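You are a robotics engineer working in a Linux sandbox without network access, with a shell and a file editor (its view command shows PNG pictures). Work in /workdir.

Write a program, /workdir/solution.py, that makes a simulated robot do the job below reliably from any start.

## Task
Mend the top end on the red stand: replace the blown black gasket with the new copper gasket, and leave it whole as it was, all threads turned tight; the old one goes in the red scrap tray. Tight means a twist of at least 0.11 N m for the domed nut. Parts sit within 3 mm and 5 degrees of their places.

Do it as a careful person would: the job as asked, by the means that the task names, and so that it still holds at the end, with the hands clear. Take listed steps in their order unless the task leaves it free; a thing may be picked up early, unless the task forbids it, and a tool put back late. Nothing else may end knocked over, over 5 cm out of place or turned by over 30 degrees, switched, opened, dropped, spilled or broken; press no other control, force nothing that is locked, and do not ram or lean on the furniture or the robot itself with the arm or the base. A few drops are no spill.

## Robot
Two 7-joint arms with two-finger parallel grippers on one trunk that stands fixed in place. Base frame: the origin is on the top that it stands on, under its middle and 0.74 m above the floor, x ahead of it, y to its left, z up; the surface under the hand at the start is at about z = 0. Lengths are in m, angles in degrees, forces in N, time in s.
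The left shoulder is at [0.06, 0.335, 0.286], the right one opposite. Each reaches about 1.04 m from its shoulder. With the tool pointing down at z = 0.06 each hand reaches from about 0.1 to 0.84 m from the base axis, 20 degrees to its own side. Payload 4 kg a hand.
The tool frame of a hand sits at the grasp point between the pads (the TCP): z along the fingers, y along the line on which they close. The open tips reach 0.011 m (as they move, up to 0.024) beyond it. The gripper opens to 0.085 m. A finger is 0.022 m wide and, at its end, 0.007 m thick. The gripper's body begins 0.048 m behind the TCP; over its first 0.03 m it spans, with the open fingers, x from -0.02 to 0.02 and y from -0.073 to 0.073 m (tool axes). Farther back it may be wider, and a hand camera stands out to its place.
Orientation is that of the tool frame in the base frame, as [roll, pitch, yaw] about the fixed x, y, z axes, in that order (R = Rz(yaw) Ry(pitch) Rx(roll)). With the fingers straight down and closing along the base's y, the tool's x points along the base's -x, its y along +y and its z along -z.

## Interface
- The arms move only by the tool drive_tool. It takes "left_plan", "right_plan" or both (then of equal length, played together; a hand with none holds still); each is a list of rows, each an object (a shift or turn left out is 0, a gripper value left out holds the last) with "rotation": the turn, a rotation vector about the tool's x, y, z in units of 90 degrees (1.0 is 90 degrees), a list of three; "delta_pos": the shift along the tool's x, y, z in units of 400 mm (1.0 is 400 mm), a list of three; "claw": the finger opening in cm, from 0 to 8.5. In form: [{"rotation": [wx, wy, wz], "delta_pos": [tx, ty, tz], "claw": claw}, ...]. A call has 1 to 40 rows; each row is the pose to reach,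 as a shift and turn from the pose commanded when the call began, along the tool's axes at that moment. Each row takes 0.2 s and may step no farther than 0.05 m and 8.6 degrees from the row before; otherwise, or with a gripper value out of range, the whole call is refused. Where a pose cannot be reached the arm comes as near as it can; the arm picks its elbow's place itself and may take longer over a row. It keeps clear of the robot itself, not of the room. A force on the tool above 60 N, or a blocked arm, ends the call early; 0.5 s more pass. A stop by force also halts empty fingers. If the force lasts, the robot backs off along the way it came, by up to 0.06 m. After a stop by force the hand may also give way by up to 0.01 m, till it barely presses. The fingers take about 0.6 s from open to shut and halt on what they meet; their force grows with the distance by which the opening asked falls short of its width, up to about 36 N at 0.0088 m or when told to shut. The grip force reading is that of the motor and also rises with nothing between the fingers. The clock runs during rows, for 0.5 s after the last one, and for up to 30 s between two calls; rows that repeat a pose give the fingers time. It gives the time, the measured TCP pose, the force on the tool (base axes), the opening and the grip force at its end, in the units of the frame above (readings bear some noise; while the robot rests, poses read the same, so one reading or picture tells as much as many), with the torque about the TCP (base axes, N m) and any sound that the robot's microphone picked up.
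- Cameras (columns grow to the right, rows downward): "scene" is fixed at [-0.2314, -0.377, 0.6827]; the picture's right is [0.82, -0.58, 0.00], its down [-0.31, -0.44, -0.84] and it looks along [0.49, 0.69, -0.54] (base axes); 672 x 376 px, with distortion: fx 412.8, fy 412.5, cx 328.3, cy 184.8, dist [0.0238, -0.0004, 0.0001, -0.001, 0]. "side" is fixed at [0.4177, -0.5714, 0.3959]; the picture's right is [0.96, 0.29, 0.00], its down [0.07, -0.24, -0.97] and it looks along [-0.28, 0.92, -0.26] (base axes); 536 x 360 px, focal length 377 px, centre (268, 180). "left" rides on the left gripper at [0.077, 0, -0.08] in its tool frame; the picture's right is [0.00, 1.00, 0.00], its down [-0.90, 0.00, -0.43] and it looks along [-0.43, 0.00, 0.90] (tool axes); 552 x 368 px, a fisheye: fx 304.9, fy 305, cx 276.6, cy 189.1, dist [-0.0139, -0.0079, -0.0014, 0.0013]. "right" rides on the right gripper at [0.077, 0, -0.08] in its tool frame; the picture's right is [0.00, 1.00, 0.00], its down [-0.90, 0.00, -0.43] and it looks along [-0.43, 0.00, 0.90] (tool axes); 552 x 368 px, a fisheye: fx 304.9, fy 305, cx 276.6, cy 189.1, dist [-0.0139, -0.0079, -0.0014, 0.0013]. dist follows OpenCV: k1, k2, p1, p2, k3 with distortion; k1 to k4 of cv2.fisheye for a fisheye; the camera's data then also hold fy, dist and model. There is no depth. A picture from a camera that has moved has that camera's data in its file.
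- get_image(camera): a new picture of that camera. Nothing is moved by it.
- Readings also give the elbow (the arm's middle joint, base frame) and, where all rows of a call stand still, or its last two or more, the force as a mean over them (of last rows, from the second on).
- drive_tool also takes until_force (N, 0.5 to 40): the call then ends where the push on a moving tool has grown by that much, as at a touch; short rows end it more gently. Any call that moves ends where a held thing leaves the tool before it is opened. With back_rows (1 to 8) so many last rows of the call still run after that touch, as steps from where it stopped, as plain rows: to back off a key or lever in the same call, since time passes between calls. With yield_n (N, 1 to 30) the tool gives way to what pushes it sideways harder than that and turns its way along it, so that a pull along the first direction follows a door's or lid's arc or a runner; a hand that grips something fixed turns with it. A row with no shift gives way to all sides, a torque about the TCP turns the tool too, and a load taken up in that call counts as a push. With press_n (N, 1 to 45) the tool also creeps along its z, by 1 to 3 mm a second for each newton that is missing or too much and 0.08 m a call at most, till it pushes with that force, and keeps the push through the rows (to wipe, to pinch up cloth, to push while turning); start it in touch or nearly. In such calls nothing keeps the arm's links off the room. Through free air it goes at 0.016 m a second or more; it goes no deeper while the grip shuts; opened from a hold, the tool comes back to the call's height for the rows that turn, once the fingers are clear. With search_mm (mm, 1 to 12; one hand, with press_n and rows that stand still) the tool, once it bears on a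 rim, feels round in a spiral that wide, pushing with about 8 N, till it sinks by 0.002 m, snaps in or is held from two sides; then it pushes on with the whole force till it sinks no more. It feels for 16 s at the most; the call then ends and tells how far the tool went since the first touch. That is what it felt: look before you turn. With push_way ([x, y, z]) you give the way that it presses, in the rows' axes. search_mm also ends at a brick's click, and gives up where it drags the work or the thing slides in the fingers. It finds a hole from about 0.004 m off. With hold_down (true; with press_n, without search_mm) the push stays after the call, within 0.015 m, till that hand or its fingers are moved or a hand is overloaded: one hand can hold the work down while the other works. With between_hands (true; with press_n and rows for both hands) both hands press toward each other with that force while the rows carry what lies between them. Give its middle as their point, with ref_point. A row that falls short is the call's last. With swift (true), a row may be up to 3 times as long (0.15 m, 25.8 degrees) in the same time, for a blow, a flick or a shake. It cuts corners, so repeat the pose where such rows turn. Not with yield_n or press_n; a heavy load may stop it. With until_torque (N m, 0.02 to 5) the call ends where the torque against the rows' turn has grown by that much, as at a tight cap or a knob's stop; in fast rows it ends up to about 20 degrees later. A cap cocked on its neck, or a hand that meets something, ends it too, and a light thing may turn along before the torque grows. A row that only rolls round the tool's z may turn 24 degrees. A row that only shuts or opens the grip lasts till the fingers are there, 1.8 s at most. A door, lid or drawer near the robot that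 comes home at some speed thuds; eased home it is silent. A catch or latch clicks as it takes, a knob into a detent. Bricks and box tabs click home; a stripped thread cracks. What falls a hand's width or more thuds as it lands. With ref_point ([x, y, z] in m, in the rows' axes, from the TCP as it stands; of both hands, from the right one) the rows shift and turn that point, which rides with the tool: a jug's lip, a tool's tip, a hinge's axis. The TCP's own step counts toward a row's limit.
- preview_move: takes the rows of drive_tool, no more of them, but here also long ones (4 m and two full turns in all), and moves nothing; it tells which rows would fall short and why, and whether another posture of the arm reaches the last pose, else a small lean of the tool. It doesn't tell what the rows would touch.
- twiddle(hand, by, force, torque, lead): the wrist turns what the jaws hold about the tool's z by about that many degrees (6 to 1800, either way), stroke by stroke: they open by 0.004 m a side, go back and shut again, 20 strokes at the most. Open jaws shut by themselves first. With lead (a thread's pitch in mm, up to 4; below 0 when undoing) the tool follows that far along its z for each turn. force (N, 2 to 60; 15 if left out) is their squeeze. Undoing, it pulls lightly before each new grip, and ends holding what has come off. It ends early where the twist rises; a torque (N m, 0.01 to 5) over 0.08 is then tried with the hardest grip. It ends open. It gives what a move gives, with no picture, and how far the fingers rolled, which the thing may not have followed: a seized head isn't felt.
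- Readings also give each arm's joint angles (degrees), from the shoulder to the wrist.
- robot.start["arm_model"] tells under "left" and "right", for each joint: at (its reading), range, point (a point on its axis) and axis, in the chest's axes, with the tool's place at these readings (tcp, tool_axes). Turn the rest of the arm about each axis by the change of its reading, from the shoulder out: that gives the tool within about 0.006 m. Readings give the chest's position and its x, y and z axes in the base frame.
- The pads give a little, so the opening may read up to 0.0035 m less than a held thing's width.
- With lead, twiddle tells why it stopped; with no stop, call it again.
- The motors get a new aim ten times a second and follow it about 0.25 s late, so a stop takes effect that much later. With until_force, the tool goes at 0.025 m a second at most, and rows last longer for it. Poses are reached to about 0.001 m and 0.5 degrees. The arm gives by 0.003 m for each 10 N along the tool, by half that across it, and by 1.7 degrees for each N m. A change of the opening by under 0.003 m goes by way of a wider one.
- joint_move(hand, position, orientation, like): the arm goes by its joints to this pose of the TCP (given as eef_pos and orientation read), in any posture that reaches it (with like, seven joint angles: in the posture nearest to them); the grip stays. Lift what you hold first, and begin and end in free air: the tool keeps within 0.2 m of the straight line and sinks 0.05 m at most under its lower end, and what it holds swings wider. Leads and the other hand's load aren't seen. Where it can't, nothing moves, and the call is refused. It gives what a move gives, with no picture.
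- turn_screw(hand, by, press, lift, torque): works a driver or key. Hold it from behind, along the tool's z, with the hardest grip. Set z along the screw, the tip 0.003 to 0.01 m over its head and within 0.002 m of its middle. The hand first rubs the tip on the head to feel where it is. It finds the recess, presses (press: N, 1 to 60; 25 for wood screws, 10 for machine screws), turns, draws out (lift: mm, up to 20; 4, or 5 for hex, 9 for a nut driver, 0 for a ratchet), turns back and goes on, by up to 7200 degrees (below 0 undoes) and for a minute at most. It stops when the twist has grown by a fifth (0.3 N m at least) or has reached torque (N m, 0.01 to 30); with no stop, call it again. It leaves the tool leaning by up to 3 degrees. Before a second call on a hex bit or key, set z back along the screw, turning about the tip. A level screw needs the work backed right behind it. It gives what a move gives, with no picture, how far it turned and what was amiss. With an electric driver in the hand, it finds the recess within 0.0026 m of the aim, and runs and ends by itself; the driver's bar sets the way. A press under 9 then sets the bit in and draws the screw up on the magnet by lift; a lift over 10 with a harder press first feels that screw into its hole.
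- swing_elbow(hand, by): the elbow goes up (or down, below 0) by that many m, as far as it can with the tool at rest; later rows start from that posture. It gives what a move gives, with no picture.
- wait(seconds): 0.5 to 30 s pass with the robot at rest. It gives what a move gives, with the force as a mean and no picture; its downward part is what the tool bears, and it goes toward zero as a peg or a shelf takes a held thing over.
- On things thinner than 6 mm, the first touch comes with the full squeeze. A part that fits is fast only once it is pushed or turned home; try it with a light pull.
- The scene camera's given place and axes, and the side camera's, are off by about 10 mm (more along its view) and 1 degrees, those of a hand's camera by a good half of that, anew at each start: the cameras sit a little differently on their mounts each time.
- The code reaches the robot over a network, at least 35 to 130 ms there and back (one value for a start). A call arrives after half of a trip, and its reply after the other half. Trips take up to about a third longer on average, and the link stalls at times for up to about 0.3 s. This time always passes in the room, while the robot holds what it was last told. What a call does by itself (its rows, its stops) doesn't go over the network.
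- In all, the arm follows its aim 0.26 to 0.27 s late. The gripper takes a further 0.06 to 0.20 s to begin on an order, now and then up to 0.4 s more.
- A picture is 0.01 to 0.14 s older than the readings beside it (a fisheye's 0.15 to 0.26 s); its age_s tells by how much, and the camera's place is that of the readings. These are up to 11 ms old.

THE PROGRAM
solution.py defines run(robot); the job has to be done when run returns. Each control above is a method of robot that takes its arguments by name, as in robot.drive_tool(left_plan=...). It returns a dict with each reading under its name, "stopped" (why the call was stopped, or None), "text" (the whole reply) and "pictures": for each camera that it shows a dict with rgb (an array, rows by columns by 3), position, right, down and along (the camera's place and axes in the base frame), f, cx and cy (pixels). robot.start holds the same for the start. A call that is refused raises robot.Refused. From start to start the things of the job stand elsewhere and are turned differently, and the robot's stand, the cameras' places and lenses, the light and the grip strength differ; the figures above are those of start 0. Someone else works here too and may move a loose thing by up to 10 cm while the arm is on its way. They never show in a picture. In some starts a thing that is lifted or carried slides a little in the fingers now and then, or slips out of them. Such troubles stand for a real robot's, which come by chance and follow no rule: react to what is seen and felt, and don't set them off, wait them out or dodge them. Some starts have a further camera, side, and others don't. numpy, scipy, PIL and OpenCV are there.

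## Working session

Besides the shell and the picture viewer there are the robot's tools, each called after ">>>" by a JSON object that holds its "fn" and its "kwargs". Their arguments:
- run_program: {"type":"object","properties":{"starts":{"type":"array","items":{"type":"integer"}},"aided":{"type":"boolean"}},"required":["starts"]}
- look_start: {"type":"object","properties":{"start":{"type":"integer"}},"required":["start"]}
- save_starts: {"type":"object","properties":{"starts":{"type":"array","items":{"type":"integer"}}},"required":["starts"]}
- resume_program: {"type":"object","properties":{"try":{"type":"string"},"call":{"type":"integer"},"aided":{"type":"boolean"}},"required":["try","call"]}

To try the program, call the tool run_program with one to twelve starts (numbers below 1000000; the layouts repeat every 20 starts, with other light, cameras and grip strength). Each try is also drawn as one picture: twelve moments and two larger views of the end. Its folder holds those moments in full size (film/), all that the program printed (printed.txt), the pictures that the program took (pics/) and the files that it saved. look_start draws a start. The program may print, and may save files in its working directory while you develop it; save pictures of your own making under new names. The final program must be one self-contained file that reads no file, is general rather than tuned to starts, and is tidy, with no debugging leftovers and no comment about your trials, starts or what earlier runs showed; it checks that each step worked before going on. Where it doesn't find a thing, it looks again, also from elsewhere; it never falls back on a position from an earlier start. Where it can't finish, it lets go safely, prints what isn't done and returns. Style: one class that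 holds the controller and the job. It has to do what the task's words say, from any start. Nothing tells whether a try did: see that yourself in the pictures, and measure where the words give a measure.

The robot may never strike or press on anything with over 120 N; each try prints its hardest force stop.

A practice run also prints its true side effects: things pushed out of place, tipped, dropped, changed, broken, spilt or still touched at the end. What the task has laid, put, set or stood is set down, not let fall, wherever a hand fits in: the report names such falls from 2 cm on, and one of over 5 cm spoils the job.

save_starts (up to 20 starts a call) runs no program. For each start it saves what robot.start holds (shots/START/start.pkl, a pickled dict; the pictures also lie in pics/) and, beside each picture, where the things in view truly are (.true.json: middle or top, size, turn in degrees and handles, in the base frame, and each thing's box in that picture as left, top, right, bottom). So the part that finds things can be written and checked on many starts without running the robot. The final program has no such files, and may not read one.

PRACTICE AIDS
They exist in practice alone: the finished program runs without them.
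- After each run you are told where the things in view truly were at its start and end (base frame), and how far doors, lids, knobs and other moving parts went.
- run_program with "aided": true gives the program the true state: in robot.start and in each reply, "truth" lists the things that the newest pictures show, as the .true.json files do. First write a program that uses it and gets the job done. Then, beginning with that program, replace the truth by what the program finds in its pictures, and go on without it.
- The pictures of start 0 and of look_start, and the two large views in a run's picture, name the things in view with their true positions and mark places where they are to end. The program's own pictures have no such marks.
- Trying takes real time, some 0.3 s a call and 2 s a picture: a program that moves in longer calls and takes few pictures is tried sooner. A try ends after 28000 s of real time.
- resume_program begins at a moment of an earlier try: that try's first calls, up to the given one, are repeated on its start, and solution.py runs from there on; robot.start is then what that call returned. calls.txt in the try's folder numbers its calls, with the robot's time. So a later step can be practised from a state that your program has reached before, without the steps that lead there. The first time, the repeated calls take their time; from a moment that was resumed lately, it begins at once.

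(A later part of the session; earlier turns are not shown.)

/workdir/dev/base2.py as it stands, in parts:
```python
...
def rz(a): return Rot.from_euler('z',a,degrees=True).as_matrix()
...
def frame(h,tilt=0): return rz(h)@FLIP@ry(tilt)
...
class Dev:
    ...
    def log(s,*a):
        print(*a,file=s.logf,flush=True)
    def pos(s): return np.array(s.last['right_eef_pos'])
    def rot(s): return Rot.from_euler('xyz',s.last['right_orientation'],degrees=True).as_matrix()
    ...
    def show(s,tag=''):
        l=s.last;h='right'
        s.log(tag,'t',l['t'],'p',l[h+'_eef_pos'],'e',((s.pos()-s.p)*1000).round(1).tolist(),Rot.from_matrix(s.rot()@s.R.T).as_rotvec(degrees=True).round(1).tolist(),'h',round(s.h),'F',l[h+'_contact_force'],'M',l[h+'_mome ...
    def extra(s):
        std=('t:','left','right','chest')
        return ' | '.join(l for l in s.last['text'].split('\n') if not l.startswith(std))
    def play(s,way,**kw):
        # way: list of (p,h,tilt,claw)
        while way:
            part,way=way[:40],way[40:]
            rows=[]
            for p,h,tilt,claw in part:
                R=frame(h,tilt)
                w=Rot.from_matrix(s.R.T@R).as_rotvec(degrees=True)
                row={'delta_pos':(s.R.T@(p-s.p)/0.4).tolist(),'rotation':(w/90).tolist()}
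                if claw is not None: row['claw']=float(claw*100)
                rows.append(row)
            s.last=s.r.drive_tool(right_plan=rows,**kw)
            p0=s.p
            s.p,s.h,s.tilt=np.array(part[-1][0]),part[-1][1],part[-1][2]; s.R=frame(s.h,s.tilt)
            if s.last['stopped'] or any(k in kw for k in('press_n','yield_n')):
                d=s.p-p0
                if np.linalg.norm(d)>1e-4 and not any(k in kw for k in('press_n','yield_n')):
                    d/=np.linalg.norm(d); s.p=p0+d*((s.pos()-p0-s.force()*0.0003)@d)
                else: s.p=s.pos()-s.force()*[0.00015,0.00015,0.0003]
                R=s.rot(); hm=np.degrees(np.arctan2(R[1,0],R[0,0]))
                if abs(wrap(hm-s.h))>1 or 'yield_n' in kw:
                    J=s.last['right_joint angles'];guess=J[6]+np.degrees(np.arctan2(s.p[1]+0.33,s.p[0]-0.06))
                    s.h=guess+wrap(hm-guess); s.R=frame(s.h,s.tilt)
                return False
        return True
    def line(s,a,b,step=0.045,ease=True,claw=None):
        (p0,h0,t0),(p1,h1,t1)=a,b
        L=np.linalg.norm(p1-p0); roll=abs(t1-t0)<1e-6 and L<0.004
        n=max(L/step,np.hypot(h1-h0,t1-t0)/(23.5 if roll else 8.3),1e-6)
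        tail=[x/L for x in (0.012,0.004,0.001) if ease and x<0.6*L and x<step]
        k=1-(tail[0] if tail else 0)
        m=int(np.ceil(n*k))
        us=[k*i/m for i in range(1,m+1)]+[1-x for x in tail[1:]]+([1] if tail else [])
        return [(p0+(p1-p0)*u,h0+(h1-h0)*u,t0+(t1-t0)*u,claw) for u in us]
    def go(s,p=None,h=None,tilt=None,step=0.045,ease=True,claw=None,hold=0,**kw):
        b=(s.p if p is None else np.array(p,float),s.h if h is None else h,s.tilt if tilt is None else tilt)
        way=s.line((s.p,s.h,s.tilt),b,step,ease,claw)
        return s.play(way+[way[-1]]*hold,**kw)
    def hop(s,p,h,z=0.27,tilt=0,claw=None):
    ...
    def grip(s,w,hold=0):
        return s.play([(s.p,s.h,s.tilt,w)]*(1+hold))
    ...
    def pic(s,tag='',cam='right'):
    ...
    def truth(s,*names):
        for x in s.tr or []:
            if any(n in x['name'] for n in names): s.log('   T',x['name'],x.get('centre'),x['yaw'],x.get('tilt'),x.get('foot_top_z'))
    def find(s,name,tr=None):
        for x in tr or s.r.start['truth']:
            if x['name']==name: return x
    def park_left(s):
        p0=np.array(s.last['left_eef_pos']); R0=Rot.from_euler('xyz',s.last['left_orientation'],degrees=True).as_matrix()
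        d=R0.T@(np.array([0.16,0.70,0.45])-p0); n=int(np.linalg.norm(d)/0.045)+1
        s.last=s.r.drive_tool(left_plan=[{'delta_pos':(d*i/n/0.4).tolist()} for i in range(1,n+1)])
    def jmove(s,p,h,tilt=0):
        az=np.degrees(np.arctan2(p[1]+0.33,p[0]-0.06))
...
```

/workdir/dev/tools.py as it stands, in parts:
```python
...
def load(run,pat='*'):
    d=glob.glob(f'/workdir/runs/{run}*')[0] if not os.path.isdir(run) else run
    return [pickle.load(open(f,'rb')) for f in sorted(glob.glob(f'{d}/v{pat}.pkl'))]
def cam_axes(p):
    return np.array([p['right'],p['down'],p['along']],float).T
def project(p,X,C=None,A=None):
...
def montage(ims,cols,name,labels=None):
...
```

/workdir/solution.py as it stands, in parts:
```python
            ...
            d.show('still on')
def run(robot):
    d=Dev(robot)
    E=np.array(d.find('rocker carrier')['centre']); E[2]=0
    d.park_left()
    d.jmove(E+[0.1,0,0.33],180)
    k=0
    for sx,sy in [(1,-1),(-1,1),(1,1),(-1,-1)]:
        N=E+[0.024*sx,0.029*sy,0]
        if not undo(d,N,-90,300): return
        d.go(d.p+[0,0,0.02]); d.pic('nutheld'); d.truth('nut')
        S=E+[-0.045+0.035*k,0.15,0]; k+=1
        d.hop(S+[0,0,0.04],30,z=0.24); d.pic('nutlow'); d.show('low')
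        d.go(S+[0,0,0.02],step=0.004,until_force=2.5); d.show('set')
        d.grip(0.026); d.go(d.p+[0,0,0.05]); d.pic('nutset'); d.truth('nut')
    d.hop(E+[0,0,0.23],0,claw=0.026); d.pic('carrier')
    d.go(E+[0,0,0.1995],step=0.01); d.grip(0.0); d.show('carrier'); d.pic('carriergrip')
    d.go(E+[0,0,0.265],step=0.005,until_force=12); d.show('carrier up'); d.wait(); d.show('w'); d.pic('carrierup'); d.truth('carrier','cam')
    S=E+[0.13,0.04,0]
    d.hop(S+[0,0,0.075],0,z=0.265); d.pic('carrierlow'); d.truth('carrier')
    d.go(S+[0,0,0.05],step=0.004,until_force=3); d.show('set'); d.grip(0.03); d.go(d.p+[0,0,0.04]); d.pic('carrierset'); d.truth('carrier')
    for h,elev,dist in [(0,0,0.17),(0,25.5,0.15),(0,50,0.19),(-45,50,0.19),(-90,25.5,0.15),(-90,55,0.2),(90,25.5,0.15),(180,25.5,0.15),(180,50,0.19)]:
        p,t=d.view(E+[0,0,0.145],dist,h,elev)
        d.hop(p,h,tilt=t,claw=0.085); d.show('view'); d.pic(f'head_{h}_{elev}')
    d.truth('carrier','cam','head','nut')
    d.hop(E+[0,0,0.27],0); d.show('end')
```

View /workdir/pics/a.png

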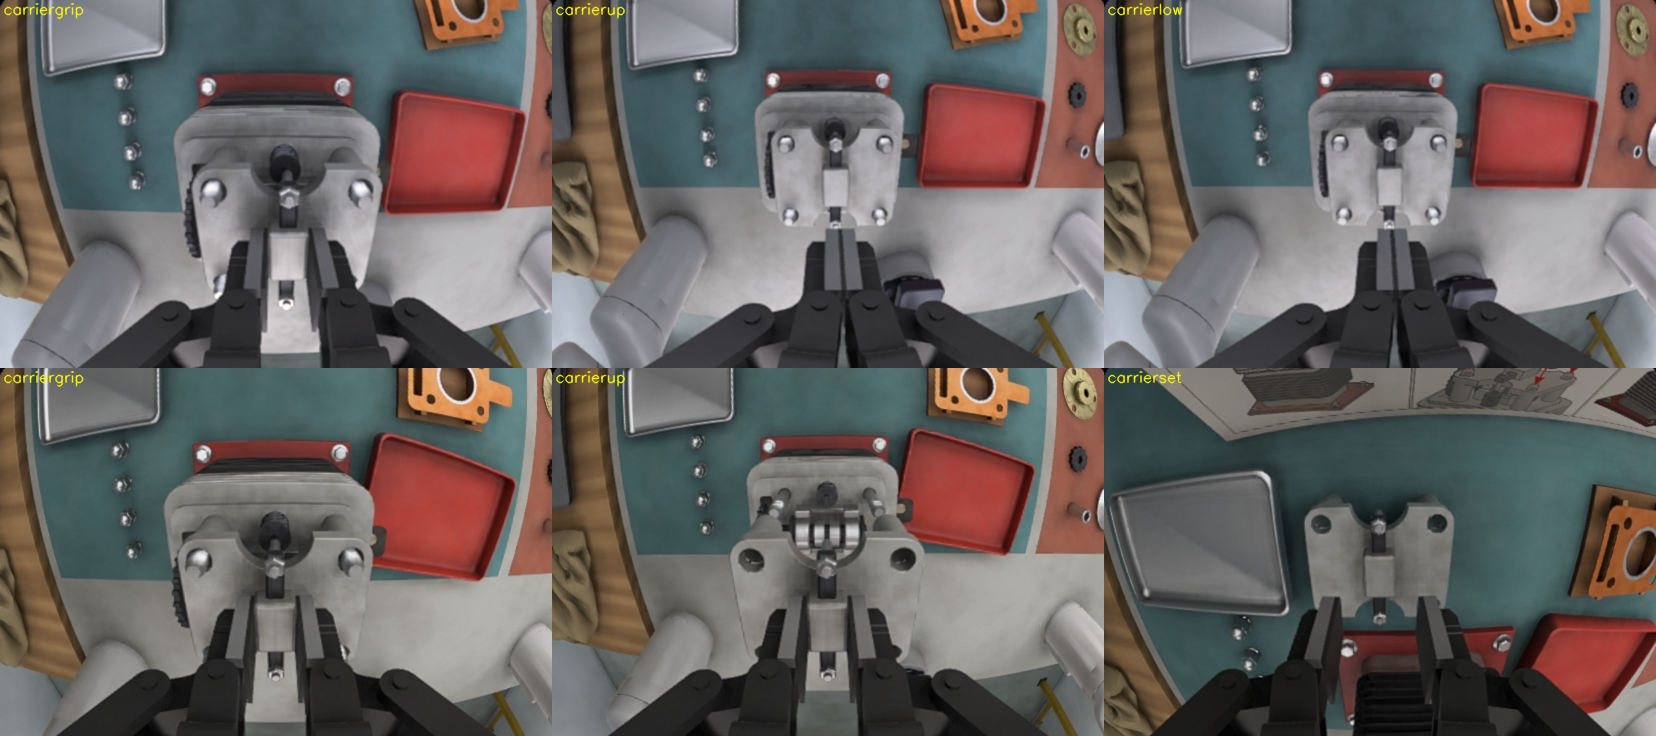

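```bash
cd /workdir/dev; cat >> tools.py <<'EOF'
from scipy.optimize import least_squares
def rays_cam(p,uv):
    uv=np.atleast_2d(uv).astype(float)
    x=(uv[:,0]-p['cx'])/p['f'];y=(uv[:,1]-p['cy'])/p['fy'];td=np.hypot(x,y);th=td.copy();k=p['dist']
    for i in range(6): th=td/(1+k[0]*th**2+k[1]*th**4+k[2]*th**6+k[3]*th**8)
    s=np.sin(th)/np.maximum(td,1e-9)
    return np.c_[x*s,y*s,np.cos(th)]
def corr(p,m):
    A=Rot.from_matrix(cam_axes(p)).as_matrix()
    return np.array(p['position'])+A@m[:3],A@Rot.from_rotvec(m[3:6]).as_matrix()
def fixed(p,m):
    C,A=corr(p,m);q=dict(p);q['position']=C;q['right'],q['down'],q['along']=A.T;return q
def sift_cal(P,verbose=True):
    sift=cv2.SIFT_create(contrastThreshold=0.02,enable_precise_upscale=True)
    F=[]
    for p in P:
        g=cv2.cvtColor(p['rgb'],cv2.COLOR_RGB2GRAY);mask=np.full(g.shape,255,np.uint8);mask[225:]=0
        k,d=sift.detectAndCompute(g,mask);F.append((rays_cam(p,[x.pt for x in k]),d))
    M=[];bf=cv2.BFMatcher()
    for i in range(len(P)):
        for j in range(i):
            if np.linalg.norm(np.array(P[i]['position'])-P[j]['position'])<0.03: continue
            m=[(a.queryIdx,a.trainIdx) for a,b in bf.knnMatch(F[i][1],F[j][1],k=2) if a.distance<0.7*b.distance]
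            if len(m)>3: m=np.array(m);M.append((i,j,F[i][0][m[:,0]],F[j][0][m[:,1]]))
    def res(m):
        cs=[corr(p,m) for p in P];out=[]
        for i,j,a,b in M:
            a=a@cs[i][1].T;b=b@cs[j][1].T;t=cs[j][0]-cs[i][0]
            na=np.cross(t,a);nb=np.cross(t,b)
            out.append(305*(na*b).sum(1)/np.sqrt((na**2).sum(1)+(nb**2).sum(1)))
        return np.concatenate(out)
    m=np.zeros(6)
    for fs in (5,1.5,0.5):
        r=least_squares(res,m,loss='cauchy',f_scale=fs,x_scale=[0.001]*3+[0.003]*3);m=r.x
    e=res(m)
    if verbose: print('n',len(e),'inl',(abs(e)<1).sum(),'rms',e[abs(e)<1].std().round(2),'t',(m[:3]*1000).round(2),'w',np.degrees(m[3:]).round(2))
    return m
def ortho(p,O,U,V,hu,hv,res=0.0002,grid=0.005,gamma=1.0):
    a=np.arange(-hu,hu+1e-9,res);b=np.arange(-hv,hv+1e-9,res)
    X=np.array(O)+a[None,:,None]*np.array(U)-b[:,None,None]*np.array(V)
    uv=project(p,X.reshape(-1,3)).reshape(len(b),len(a),2).astype(np.float32)
    im=cv2.remap(p['rgb'],uv[...,0],uv[...,1],cv2.INTER_CUBIC)
    im=(255*(im/255.)**gamma).astype(np.uint8)
    if grid:
        for x in np.arange(-int(hu/grid),int(hu/grid)+1):
            for y in np.arange(-int(hv/grid),int(hv/grid)+1):
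                c=(int(round((x*grid+hu)/res)),int(round((hv-y*grid)/res)))
                cv2.circle(im,c,2 if x%2==0 and y%2==0 else 0,(255,0,255) if x and y else (0,255,0),-1)
    return im
EOF
python3 -c "
from tools import *
P=load('002'); m=sift_cal(P); np.save('m0.npy',m)
P1=[p for p in load('007_start1') if p['tag'].startswith('head') or p['tag'] in('carrier',)]; m1=sift_cal(P1); np.save('m1.npy',m1)
P=load('007_start1'); sift_cal(P[::2])
"
```

```text
n 1873 inl 824 rms 0.46 t [-1.45  0.03 -1.56] w [-0.27 -0.31  0.13]
n 560 inl 264 rms 0.33 t [0.91 1.56 5.04] w [-0.14  0.03  0.41]
n 2176 inl 1132 rms 0.29 t [0.76 2.17 4.71] w [-0.09 -0.01  0.46]
```

```bash
cd /workdir/dev; python3 -c "
from tools import *
P=load('007_start1'); m=sift_cal(P); np.save('m1.npy',m)
T={p['tag']:fixed(p,m) for p in P}
E=np.array([0.285,0.105,0])
ims=[];lab=[]
for tag,z in [('head_0_0',0.131),('head_0_0',0.184),('head_0_25.5',0.137),('head_0_25.5',0.184),('head_0_0',0.157),('head_-90_25.5',0.157)]:
    ims.append(ortho(T[tag],E+[0,0,z],[1,0,0],[0,1,0],0.055,0.062,res=0.0002));lab.append(f'{tag} z={z}')
montage(ims,3,'a',lab)
"
```

```text
n 7112 inl 3026 rms 0.34 t [1.62 1.84 4.85] w [-0.03 -0.16  0.36]
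```

View /workdir/pics/a.png

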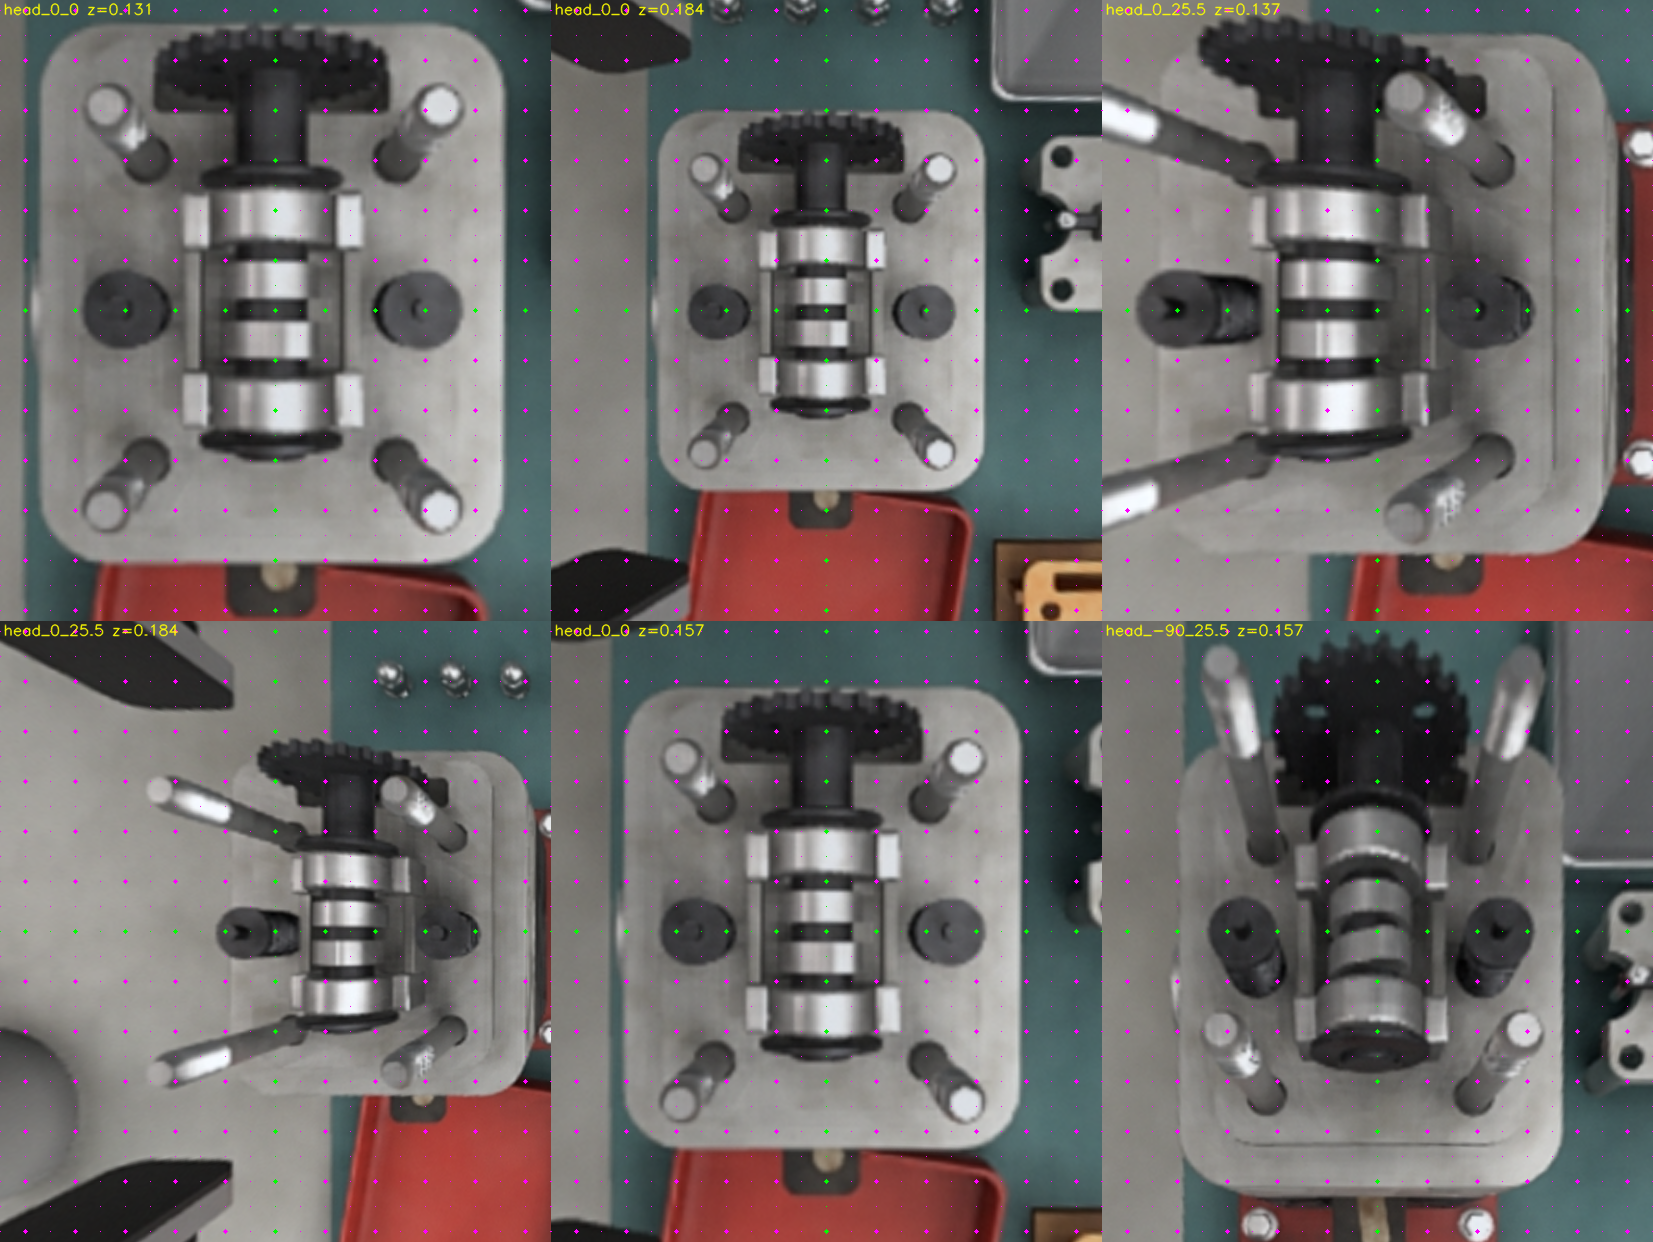

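```bash
cd /workdir/dev; python3 - <<'EOF'
s=open('base2.py').read()
s=s.replace("roll=abs(t1-t0)<1e-6 and L<0.004","roll=abs(t1)+abs(t0)<1e-6 and L<0.004")
s=s.replace("""            if s.last['stopped'] or any(""","""            if not s.last['stopped'] and not kw and (np.linalg.norm(s.pos()-s.p)>0.006 or Rot.from_matrix(s.rot()@s.R.T).magnitude()>0.05):
                s.show('SHORT'); s.log(s.extra()); raise RuntimeError('short')
            if s.last['stopped'] or any(""")
s=s.replace("""    def park_left(s):
        p0=np.array(s.last['left_eef_pos']); R0=Rot.from_euler('xyz',s.last['left_orientation'],degrees=True).as_matrix()
        d=R0.T@(np.array([0.16,0.70,0.45])-p0); n=int(np.linalg.norm(d)/0.045)+1
        s.last=s.r.drive_tool(left_plan=[{'delta_pos':(d*i/n/0.4).tolist()} for i in range(1,n+1)])
""","""    def park_left(s,az=75):
        p0=np.array(s.last['left_eef_pos']); R0=Rot.from_euler('xyz',s.last['left_orientation'],degrees=True).as_matrix()
        S=np.array([0.06,0.33,0]); v=p0-S; a0=np.degrees(np.arctan2(v[1],v[0])); r0=np.hypot(*v[:2])
        n=max(4,int(abs(az-a0)/6)+1); rows=[]
        for i in range(1,n+1):
            u=i/n; a=a0+(az-a0)*u
            p=S+rz(a)@[r0+(0.33-r0)*u,0,p0[2]+(0.45-p0[2])*u]
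            rows.append({'delta_pos':(R0.T@(p-p0)/0.4).tolist(),'rotation':[0,0,-(a-a0)/90]})
        s.last=s.r.drive_tool(left_plan=rows)
        s.log('left',s.last['left_eef_pos'],s.last['left_joint angles'],s.last['stopped'])
""")
s+='''
def run(robot):
    d=Dev(robot)
    try: job(d,robot)
    except Exception as e:
        import traceback; d.log(traceback.format_exc()); print('EXC',e)
'''
open('base2.py','w').write(s)
EOF
cat > e7.py <<'EOF'
def job(d,robot):
    E=np.array(d.find('rocker carrier')['centre']); E[2]=0
    d.park_left(75)
    d.go([0.25,0.08,0.42],180); d.pic('survey180')
    for h in (180,90,0,-90):
        d.hop(E+rz(h)@[-0.01,0,0.30],h); d.pic(f'eng{h}')
        if h==0:
            d.go([0.33,0.08,0.42],0); d.pic('survey0')
    def prev(tag):
        for sx,sy in [(-1,1),(-1,-1),(1,1)]:
            N=E+[0.024*sx,0.029*sy,0.2]
            rows=[{'delta_pos':(d.R.T@(N-d.p)/0.4).tolist(),'rotation':[0,0,-(h-d.h)/90],'claw':2.4} for h in [-30]+list(range(-90,256,15))]
            d.log(tag,sx,sy,robot.preview_move(right_plan=rows)['text'][:600])
    if E[0]<0.2 and E[1]>0.15:
        d.hop(E+[0,0,0.3],-30,claw=0.024)
        prev(75)
        d.park_left(110); prev(110)
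        d.park_left(145); prev(145); d.pic('left','scene')
    d.hop(E+[0.08,-0.1,0.3],0,claw=0.085); d.pic('g0')
    g=d.find('new copper gasket',d.tr) or d.find('new copper gasket')
    h=g['yaw']+180
    d.hop(np.array(g['centre'])+[0,0,0.2],h,tilt=20,claw=0.04); d.pic('g1'); d.truth('copper')
    for k in range(3):
        g=d.find('new copper gasket',d.tr); h=g['yaw']+180
        G=np.array(g['centre'])+rz(g['yaw'])@[0.054,0,0]
        P=G-frame(h,20)[:,2]*0.014
        d.hop(P+[0,0,0.05],h,tilt=20,z=0.08,claw=0.04); d.pic('g2'); d.truth('copper')
        g2=d.find('new copper gasket',d.tr)
        if np.linalg.norm(np.array(g2['centre'])-g['centre'])>0.002: d.log('MOVED'); continue
        d.go(P,step=0.015); d.pic('g3'); d.grip(0.0); d.show('grip'); d.pic('g4'); d.truth('copper')
        d.go(P+[0,0,0.03],step=0.01,hold=3); d.show('up'); d.pic('g5'); d.truth('copper')
        Q=E+[0,-0.064,0.22]-frame(90,20)[:,2]*0.014
        d.hop(Q,90,tilt=20,z=Q[2]); d.show('over'); d.pic('g6'); d.truth('copper')
        if d.last['right_opening']<0.005: break
        d.hop(P+[0,0,0.01],h,tilt=20,z=Q[2]); d.show('back'); d.pic('g7'); d.truth('copper')
        if d.last['right_opening']<0.005: break
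        d.go(P-[0,0,0.004],step=0.003,until_force=2); d.show('down'); d.grip(0.04); d.go(P+[0,0,0.05]); d.pic('g8'); d.truth('copper')
        if k==1: break
    d.pic('end','scene'); d.truth('copper')
EOF
cat base2.py e7.py > ../solution.py
```

```text
(no output)
```

>>> {"fn": "run_program", "kwargs": {"starts": [8,0,7,9,19,17,15,11], "aided": true}}

```text
start 8: the program ran to its end; ended at 19 s after 14 calls; force stops 0; side effects: none; picture: runs/008_start8/film.png
truly, at the start (base frame, m): new copper gasket middle [0.315, 0.127, 0.021], turned -95.0 degrees; finned cylinder head middle [0.184, 0.259, 0.129], turned -90.0 degrees; camshaft middle [0.185, 0.265, 0.151], turned -90.0 degrees; rocker carrier middle [0.185, 0.255, 0.162], turned -90.0 degrees; domed nut middle [0.161, 0.284, 0.182], turned -90.0 degrees; domed nut middle [0.209, 0.284, 0.182], turned -90.0 degrees; domed nut middle [0.161, 0.226, 0.182], turned -90.0 degrees; domed nut middle [0.209, 0.226, 0.182], turned -90.0 degrees; blown black gasket middle [0.185, 0.245, 0.097], turned -90.0 degrees; scrap tray top [0.172, 0.065, 0.004], turned -90.0 degrees; top end leaflet middle [0.498, 0.257, 0.133], turned -89.0 degrees; steel parts pan middle [0.315, 0.43, 0.008], turned -90.0 degrees; ramp plate middle [0.35, -0.1, 0.007], turned -90.0 degrees; wooden gasket rest middle [0.317, 0.142, 0.01], turned -95.0 degrees
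truly, at the end (base frame, m): new copper gasket middle [0.315, 0.127, 0.021], turned -95.0 degrees; finned cylinder head middle [0.184, 0.259, 0.129], turned -90.0 degrees; camshaft middle [0.185, 0.265, 0.151], turned -90.0 degrees; rocker carrier middle [0.185, 0.255, 0.162], turned -90.0 degrees; domed nut middle [0.161, 0.284, 0.182], turned -90.0 degrees; domed nut middle [0.209, 0.284, 0.182], turned -90.0 degrees; domed nut middle [0.161, 0.226, 0.182], turned -90.0 degrees; domed nut middle [0.209, 0.226, 0.182], turned -90.0 degrees; blown black gasket middle [0.185, 0.245, 0.097], turned -90.0 degrees; scrap tray top [0.172, 0.065, 0.004], turned -90.0 degrees; wooden gasket rest middle [0.317, 0.142, 0.01], turned -95.0 degrees; red scrap tray middle [0.172, 0.065, 0.012], turned -90.0 degrees; steel parts pan middle [0.315, 0.43, 0.008], turned -90.0 degrees; top end leaflet middle [0.498, 0.257, 0.133], turned -89.0 degrees
EXC row 6 steps farther than a row can; nothing moved

start 0: the program ran to its end; ended at 18 s after 14 calls; force stops 0; side effects: none; picture: runs/008_start0/film.png
truly, at the start (base frame, m): new copper gasket middle [0.328, 0.023, 0.021], turned -78.0 degrees; finned cylinder head middle [0.184, 0.208, 0.129], turned -90.0 degrees; camshaft middle [0.185, 0.215, 0.151], turned -90.0 degrees; rocker carrier middle [0.185, 0.205, 0.162], turned -90.0 degrees; domed nut middle [0.161, 0.234, 0.182], turned -90.0 degrees; domed nut middle [0.209, 0.234, 0.182], turned -90.0 degrees; domed nut middle [0.161, 0.176, 0.182], turned -90.0 degrees; domed nut middle [0.209, 0.176, 0.182], turned -90.0 degrees; blown black gasket middle [0.185, 0.195, 0.097], turned -90.0 degrees; scrap tray top [0.172, 0.015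, 0.004], turned -90.0 degrees; top end leaflet middle [0.511, 0.147, 0.133], turned -94.0 degrees; wooden gasket rest middle [0.325, 0.038, 0.01], turned -78.0 degrees; red scrap tray middle [0.172, 0.015, 0.012], turned -90.0 degrees; ramp plate middle [0.35, -0.15, 0.007], turned -90.0 degrees; black starter ratchet middle [0.25, -0.15, 0.005], turned -90.0 degrees; long steel sleeve middle [0.175, -0.155, 0.02], turned -90.0 degrees
truly, at the end (base frame, m): new copper gasket middle [0.328, 0.023, 0.021], turned -78.0 degrees; finned cylinder head middle [0.184, 0.208, 0.129], turned -90.0 degrees; camshaft middle [0.185, 0.215, 0.151], turned -90.0 degrees; rocker carrier middle [0.185, 0.205, 0.162], turned -90.0 degrees; domed nut middle [0.161, 0.234, 0.182], turned -90.0 degrees; domed nut middle [0.209, 0.234, 0.182], turned -90.0 degrees; domed nut middle [0.161, 0.176, 0.182], turned -90.0 degrees; domed nut middle [0.209, 0.176, 0.182], turned -90.0 degrees; blown black gasket middle [0.185, 0.195, 0.097], turned -90.0 degrees; scrap tray top [0.172, 0.015, 0.004], turned -90.0 degrees; red scrap tray middle [0.172, 0.015, 0.012], turned -90.0 degrees; steel parts pan middle [0.315, 0.38, 0.008], turned -90.0 degrees; wooden gasket rest middle [0.325, 0.038, 0.01], turned -78.0 degrees; top end leaflet middle [0.511, 0.147, 0.133], turned -94.0 degrees; beige shorts middle [0.038, 0.711, 0.028], its own corners (two of the hem, then the upper outer ends) [[-0.037, 0.703, 0.001], [0.053, 0.804, 0.002], [0.003, 0.761, 0.023], [0.137, 0.75, 0.001]], the middle of its top edge [0.099, 0.765, 0.017], 20% lying open
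EXC row 6 steps farther than a row can; nothing moved

start 7: the program ran to its end; ended at 58 s after 50 calls; force stops 0; side effects: none; picture: runs/008_start7/film.png
truly, at the start (base frame, m): new copper gasket middle [0.412, 0.085, 0.021], turned -90.0 degrees; finned cylinder head middle [0.284, 0.208, 0.129], turned -90.0 degrees; camshaft middle [0.285, 0.215, 0.151], turned -90.0 degrees; rocker carrier middle [0.285, 0.205, 0.162], turned -90.0 degrees; domed nut middle [0.261, 0.234, 0.182], turned -90.0 degrees; domed nut middle [0.309, 0.234, 0.182], turned -90.0 degrees; domed nut middle [0.261, 0.176, 0.182], turned -90.0 degrees; domed nut middle [0.309, 0.176, 0.182], turned -90.0 degrees; blown black gasket middle [0.285, 0.195, 0.097], turned -90.0 degrees; scrap tray top [0.272, 0.015, 0.004], turned -90.0 degrees; top end leaflet middle [0.585, 0.192, 0.133], turned -91.0 degrees; wooden gasket rest middle [0.412, 0.1, 0.01], turned -90.0 degrees; red scrap tray middle [0.272, 0.015, 0.012], turned -90.0 degrees; steel parts pan middle [0.415, 0.38, 0.008], turned -90.0 degrees; ramp plate middle [0.45, -0.15, 0.007], turned -90.0 degrees; folded grey shorts middle [0.442, 0.711, 0.024], turned 1.0 degrees
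truly, at the end (base frame, m): new copper gasket middle [0.413, 0.086, 0.021], turned -91.0 degrees; finned cylinder head middle [0.284, 0.208, 0.129], turned -90.0 degrees; camshaft middle [0.285, 0.215, 0.151], turned -90.0 degrees; rocker carrier middle [0.285, 0.205, 0.162], turned -90.0 degrees; domed nut middle [0.261, 0.234, 0.182], turned -90.0 degrees; domed nut middle [0.309, 0.234, 0.182], turned -90.0 degrees; domed nut middle [0.261, 0.176, 0.182], turned -90.0 degrees; domed nut middle [0.309, 0.176, 0.182], turned -90.0 degrees; blown black gasket middle [0.285, 0.195, 0.097], turned -90.0 degrees; scrap tray top [0.272, 0.015, 0.004], turned -90.0 degrees; wooden gasket rest middle [0.412, 0.1, 0.01], turned -90.0 degrees; red scrap tray middle [0.272, 0.015, 0.012], turned -90.0 degrees; ramp plate middle [0.45, -0.15, 0.007], turned -90.0 degrees; black starter ratchet middle [0.35, -0.15, 0.005], turned -90.0 degrees; top end leaflet middle [0.585, 0.192, 0.133], turned -91.0 degrees; long steel sleeve middle [0.275, -0.155, 0.02], turned -90.0 degrees

start 9: the program ran to its end; ended at 62 s after 50 calls; force stops 0; side effects: none; picture: runs/008_start9/film.png
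truly, at the start (base frame, m): new copper gasket middle [0.429, 0.062, 0.021], turned -99.0 degrees; finned cylinder head middle [0.284, 0.108, 0.129], turned -90.0 degrees; camshaft middle [0.285, 0.115, 0.151], turned -90.0 degrees; rocker carrier middle [0.285, 0.105, 0.162], turned -90.0 degrees; domed nut middle [0.261, 0.134, 0.182], turned -90.0 degrees; domed nut middle [0.309, 0.134, 0.182], turned -90.0 degrees; domed nut middle [0.261, 0.076, 0.182], turned -90.0 degrees; domed nut middle [0.309, 0.076, 0.182], turned -90.0 degrees; blown black gasket middle [0.285, 0.095, 0.097], turned -90.0 degrees; scrap tray top [0.272, -0.085, 0.004], turned -90.0 degrees; top end leaflet middle [0.618, 0.146, 0.133], turned -90.0 degrees; wooden gasket rest middle [0.431, 0.078, 0.01], turned -99.0 degrees; red scrap tray middle [0.272, -0.085, 0.012], turned -90.0 degrees; steel parts pan middle [0.415, 0.28, 0.008], turned -90.0 degrees; ramp plate middle [0.45, -0.25, 0.007], turned -90.0 degrees; folded grey shorts middle [0.442, 0.611, 0.024], turned 1.0 degrees
truly, at the end (base frame, m): new copper gasket middle [0.43, 0.064, 0.021], turned -100.0 degrees; finned cylinder head middle [0.284, 0.108, 0.129], turned -90.0 degrees; camshaft middle [0.285, 0.115, 0.151], turned -90.0 degrees; rocker carrier middle [0.285, 0.105, 0.162], turned -90.0 degrees; domed nut middle [0.261, 0.134, 0.182], turned -90.0 degrees; domed nut middle [0.309, 0.134, 0.182], turned -90.0 degrees; domed nut middle [0.261, 0.076, 0.182], turned -90.0 degrees; domed nut middle [0.309, 0.076, 0.182], turned -90.0 degrees; blown black gasket middle [0.285, 0.095, 0.097], turned -90.0 degrees; scrap tray top [0.272, -0.085, 0.004], turned -90.0 degrees; wooden gasket rest middle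 [0.432, 0.078, 0.01], turned -99.0 degrees; red scrap tray middle [0.272, -0.085, 0.012], turned -90.0 degrees; top end leaflet middle [0.618, 0.146, 0.133], turned -90.0 degrees; ramp plate middle [0.45, -0.25, 0.007], turned -90.0 degrees; black starter ratchet middle [0.35, -0.25, 0.005], turned -90.0 degrees; steel parts pan middle [0.415, 0.28, 0.008], turned -90.0 degrees

start 19: the program ran to its end; ended at 60 s after 50 calls; force stops 0; side effects: none; picture: runs/008_start19/film.png
truly, at the start (base frame, m): new copper gasket middle [0.389, -0.083, 0.021], turned -73.0 degrees; finned cylinder head middle [0.234, 0.109, 0.129], turned -90.0 degrees; camshaft middle [0.235, 0.115, 0.151], turned -90.0 degrees; rocker carrier middle [0.235, 0.105, 0.162], turned -90.0 degrees; domed nut middle [0.211, 0.134, 0.182], turned -90.0 degrees; domed nut middle [0.259, 0.134, 0.182], turned -90.0 degrees; domed nut middle [0.211, 0.076, 0.182], turned -90.0 degrees; domed nut middle [0.259, 0.076, 0.182], turned -90.0 degrees; blown black gasket middle [0.235, 0.095, 0.097], turned -90.0 degrees; scrap tray top [0.222, -0.085, 0.004], turned -90.0 degrees; top end leaflet middle [0.554, 0.035, 0.133], turned -90.0 degrees; steel parts pan middle [0.365, 0.28, 0.008], turned -90.0 degrees; wooden gasket rest middle [0.384, -0.068, 0.01], turned -73.0 degrees
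truly, at the end (base frame, m): new copper gasket middle [0.39, -0.082, 0.021], turned -74.0 degrees; finned cylinder head middle [0.234, 0.109, 0.129], turned -90.0 degrees; camshaft middle [0.235, 0.115, 0.151], turned -90.0 degrees; rocker carrier middle [0.235, 0.105, 0.162], turned -90.0 degrees; domed nut middle [0.211, 0.134, 0.182], turned -90.0 degrees; domed nut middle [0.259, 0.134, 0.182], turned -90.0 degrees; domed nut middle [0.211, 0.076, 0.182], turned -90.0 degrees; domed nut middle [0.259, 0.076, 0.182], turned -90.0 degrees; blown black gasket middle [0.235, 0.095, 0.097], turned -90.0 degrees; scrap tray top [0.222, -0.085, 0.004], turned -90.0 degrees; wooden gasket rest middle [0.384, -0.068, 0.01], turned -73.0 degrees; ramp plate middle [0.4, -0.25, 0.007], turned -90.0 degrees; black starter ratchet middle [0.3, -0.25, 0.005], turned -90.0 degrees; red scrap tray middle [0.222, -0.085, 0.012], turned -90.0 degrees; top end leaflet middle [0.554, 0.035, 0.133], turned -90.0 degrees; long steel sleeve middle [0.225, -0.255, 0.02], turned -90.0 degrees

start 17: the program ran to its end; ended at 33 s after 20 calls; force stops 0; side effects: none; picture: runs/008_start17/film.png
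truly, at the start (base frame, m): new copper gasket middle [0.306, -0.109, 0.021], turned -101.0 degrees; finned cylinder head middle [0.184, 0.108, 0.129], turned -90.0 degrees; camshaft middle [0.185, 0.115, 0.151], turned -90.0 degrees; rocker carrier middle [0.185, 0.105, 0.162], turned -90.0 degrees; domed nut middle [0.161, 0.134, 0.182], turned -90.0 degrees; domed nut middle [0.209, 0.134, 0.182], turned -90.0 degrees; domed nut middle [0.161, 0.076, 0.182], turned -90.0 degrees; domed nut middle [0.209, 0.076, 0.182], turned -90.0 degrees; blown black gasket middle [0.185, 0.095, 0.097], turned -90.0 degrees; scrap tray top [0.172, -0.085, 0.004], turned -90.0 degrees; top end leaflet middle [0.496, 0.034, 0.133], turned -87.0 degrees; steel parts pan middle [0.315, 0.28, 0.008], turned -90.0 degrees; wooden gasket rest middle [0.309, -0.094, 0.01], turned -101.0 degrees; folded grey shorts middle [0.342, 0.611, 0.024], turned 1.0 degrees; folded grey shorts middle [0.356, 0.604, 0.008], turned -1.0 degrees
truly, at the end (base frame, m): new copper gasket middle [0.306, -0.109, 0.021], turned -101.0 degrees; finned cylinder head middle [0.184, 0.108, 0.129], turned -90.0 degrees; camshaft middle [0.185, 0.115, 0.151], turned -90.0 degrees; rocker carrier middle [0.185, 0.105, 0.162], turned -90.0 degrees; domed nut middle [0.161, 0.134, 0.182], turned -90.0 degrees; domed nut middle [0.209, 0.134, 0.182], turned -90.0 degrees; domed nut middle [0.161, 0.076, 0.182], turned -90.0 degrees; domed nut middle [0.209, 0.076, 0.182], turned -90.0 degrees; blown black gasket middle [0.185, 0.095, 0.097], turned -90.0 degrees; scrap tray top [0.172, -0.085, 0.004], turned -90.0 degrees; wooden gasket rest middle [0.309, -0.094, 0.01], turned -101.0 degrees; black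 starter ratchet middle [0.25, -0.25, 0.005], turned -90.0 degrees; ramp plate middle [0.35, -0.25, 0.007], turned -90.0 degrees; long steel sleeve middle [0.175, -0.255, 0.02], turned -90.0 degrees; red scrap tray middle [0.172, -0.085, 0.012], turned -90.0 degrees; roller sheave middle [0.34, -0.365, 0.022], turned -90.0 degrees
EXC short

start 15: the program ran to its end; ended at 59 s after 50 calls; force stops 0; side effects: none; picture: runs/008_start15/film.png
truly, at the start (base frame, m): new copper gasket middle [0.341, 0.012, 0.021], turned -99.0 degrees; finned cylinder head middle [0.184, 0.109, 0.129], turned -90.0 degrees; camshaft middle [0.185, 0.115, 0.151], turned -90.0 degrees; rocker carrier middle [0.185, 0.105, 0.162], turned -90.0 degrees; domed nut middle [0.161, 0.134, 0.182], turned -90.0 degrees; domed nut middle [0.209, 0.134, 0.182], turned -90.0 degrees; domed nut middle [0.161, 0.076, 0.182], turned -90.0 degrees; domed nut middle [0.209, 0.076, 0.182], turned -90.0 degrees; blown black gasket middle [0.185, 0.095, 0.097], turned -90.0 degrees; scrap tray top [0.172, -0.085, 0.004], turned -90.0 degrees; wooden gasket rest middle [0.343, 0.027, 0.01], turned -99.0 degrees; top end leaflet middle [0.519, 0.164, 0.133], turned -91.0 degrees; steel parts pan middle [0.315, 0.28, 0.008], turned -90.0 degrees; red scrap tray middle [0.172, -0.085, 0.012], turned -90.0 degrees; ramp plate middle [0.35, -0.25, 0.007], turned -90.0 degrees; black starter ratchet middle [0.25, -0.25, 0.005], turned -90.0 degrees
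truly, at the end (base frame, m): new copper gasket middle [0.341, 0.012, 0.021], turned -99.0 degrees; finned cylinder head middle [0.184, 0.109, 0.129], turned -90.0 degrees; camshaft middle [0.185, 0.115, 0.151], turned -90.0 degrees; rocker carrier middle [0.185, 0.105, 0.162], turned -90.0 degrees; domed nut middle [0.161, 0.134, 0.182], turned -90.0 degrees; domed nut middle [0.209, 0.134, 0.182], turned -90.0 degrees; domed nut middle [0.161, 0.076, 0.182], turned -90.0 degrees; domed nut middle [0.209, 0.076, 0.182], turned -90.0 degrees; blown black gasket middle [0.185, 0.095, 0.097], turned -90.0 degrees; scrap tray top [0.172, -0.085, 0.004], turned -90.0 degrees; wooden gasket rest middle [0.343, 0.027, 0.01], turned -99.0 degrees; red scrap tray middle [0.172, -0.085, 0.012], turned -90.0 degrees; ramp plate middle [0.35, -0.25, 0.007], turned -90.0 degrees; black starter ratchet middle [0.25, -0.25, 0.005], turned -90.0 degrees; long steel sleeve middle [0.175, -0.255, 0.02], turned -90.0 degrees; top end leaflet middle [0.519, 0.164, 0.133], turned -91.0 degrees

start 11: the program ran to its end; ended at 61 s after 50 calls; force stops 0; side effects: none; picture: runs/008_start11/film.png
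truly, at the start (base frame, m): new copper gasket middle [0.415, -0.05, 0.021], turned -100.0 degrees; finned cylinder head middle [0.284, 0.159, 0.129], turned -90.0 degrees; camshaft middle [0.285, 0.165, 0.151], turned -90.0 degrees; rocker carrier middle [0.285, 0.155, 0.162], turned -90.0 degrees; domed nut middle [0.261, 0.184, 0.182], turned -90.0 degrees; domed nut middle [0.309, 0.184, 0.182], turned -90.0 degrees; domed nut middle [0.261, 0.126, 0.182], turned -90.0 degrees; domed nut middle [0.309, 0.126, 0.182], turned -90.0 degrees; blown black gasket middle [0.285, 0.145, 0.097], turned -90.0 degrees; scrap tray top [0.272, -0.035, 0.004], turned -90.0 degrees; wooden gasket rest middle [0.418, -0.035, 0.01], turned -100.0 degrees; top end leaflet middle [0.587, 0.115, 0.133], turned -90.0 degrees; red scrap tray middle [0.272, -0.035, 0.012], turned -90.0 degrees
truly, at the end (base frame, m): new copper gasket middle [0.415, -0.05, 0.021], turned -101.0 degrees; finned cylinder head middle [0.284, 0.159, 0.129], turned -90.0 degrees; camshaft middle [0.285, 0.165, 0.151], turned -90.0 degrees; rocker carrier middle [0.285, 0.155, 0.162], turned -90.0 degrees; domed nut middle [0.261, 0.184, 0.182], turned -90.0 degrees; domed nut middle [0.309, 0.184, 0.182], turned -90.0 degrees; domed nut middle [0.261, 0.126, 0.182], turned -90.0 degrees; domed nut middle [0.309, 0.126, 0.182], turned -90.0 degrees; blown black gasket middle [0.285, 0.145, 0.097], turned -90.0 degrees; scrap tray top [0.272, -0.035, 0.004], turned -90.0 degrees; wooden gasket rest middle [0.418, -0.035, 0.01], turned -100.0 degrees; ramp plate middle [0.45, -0.2, 0.007], turned -90.0 degrees; black starter ratchet middle [0.35, -0.2, 0.005], turned -90.0 degrees; red scrap tray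 middle [0.272, -0.035, 0.012], turned -90.0 degrees; long steel sleeve middle [0.275, -0.205, 0.02], turned -90.0 degrees; roller sheave middle [0.44, -0.315, 0.022], turned -90.0 degrees
```

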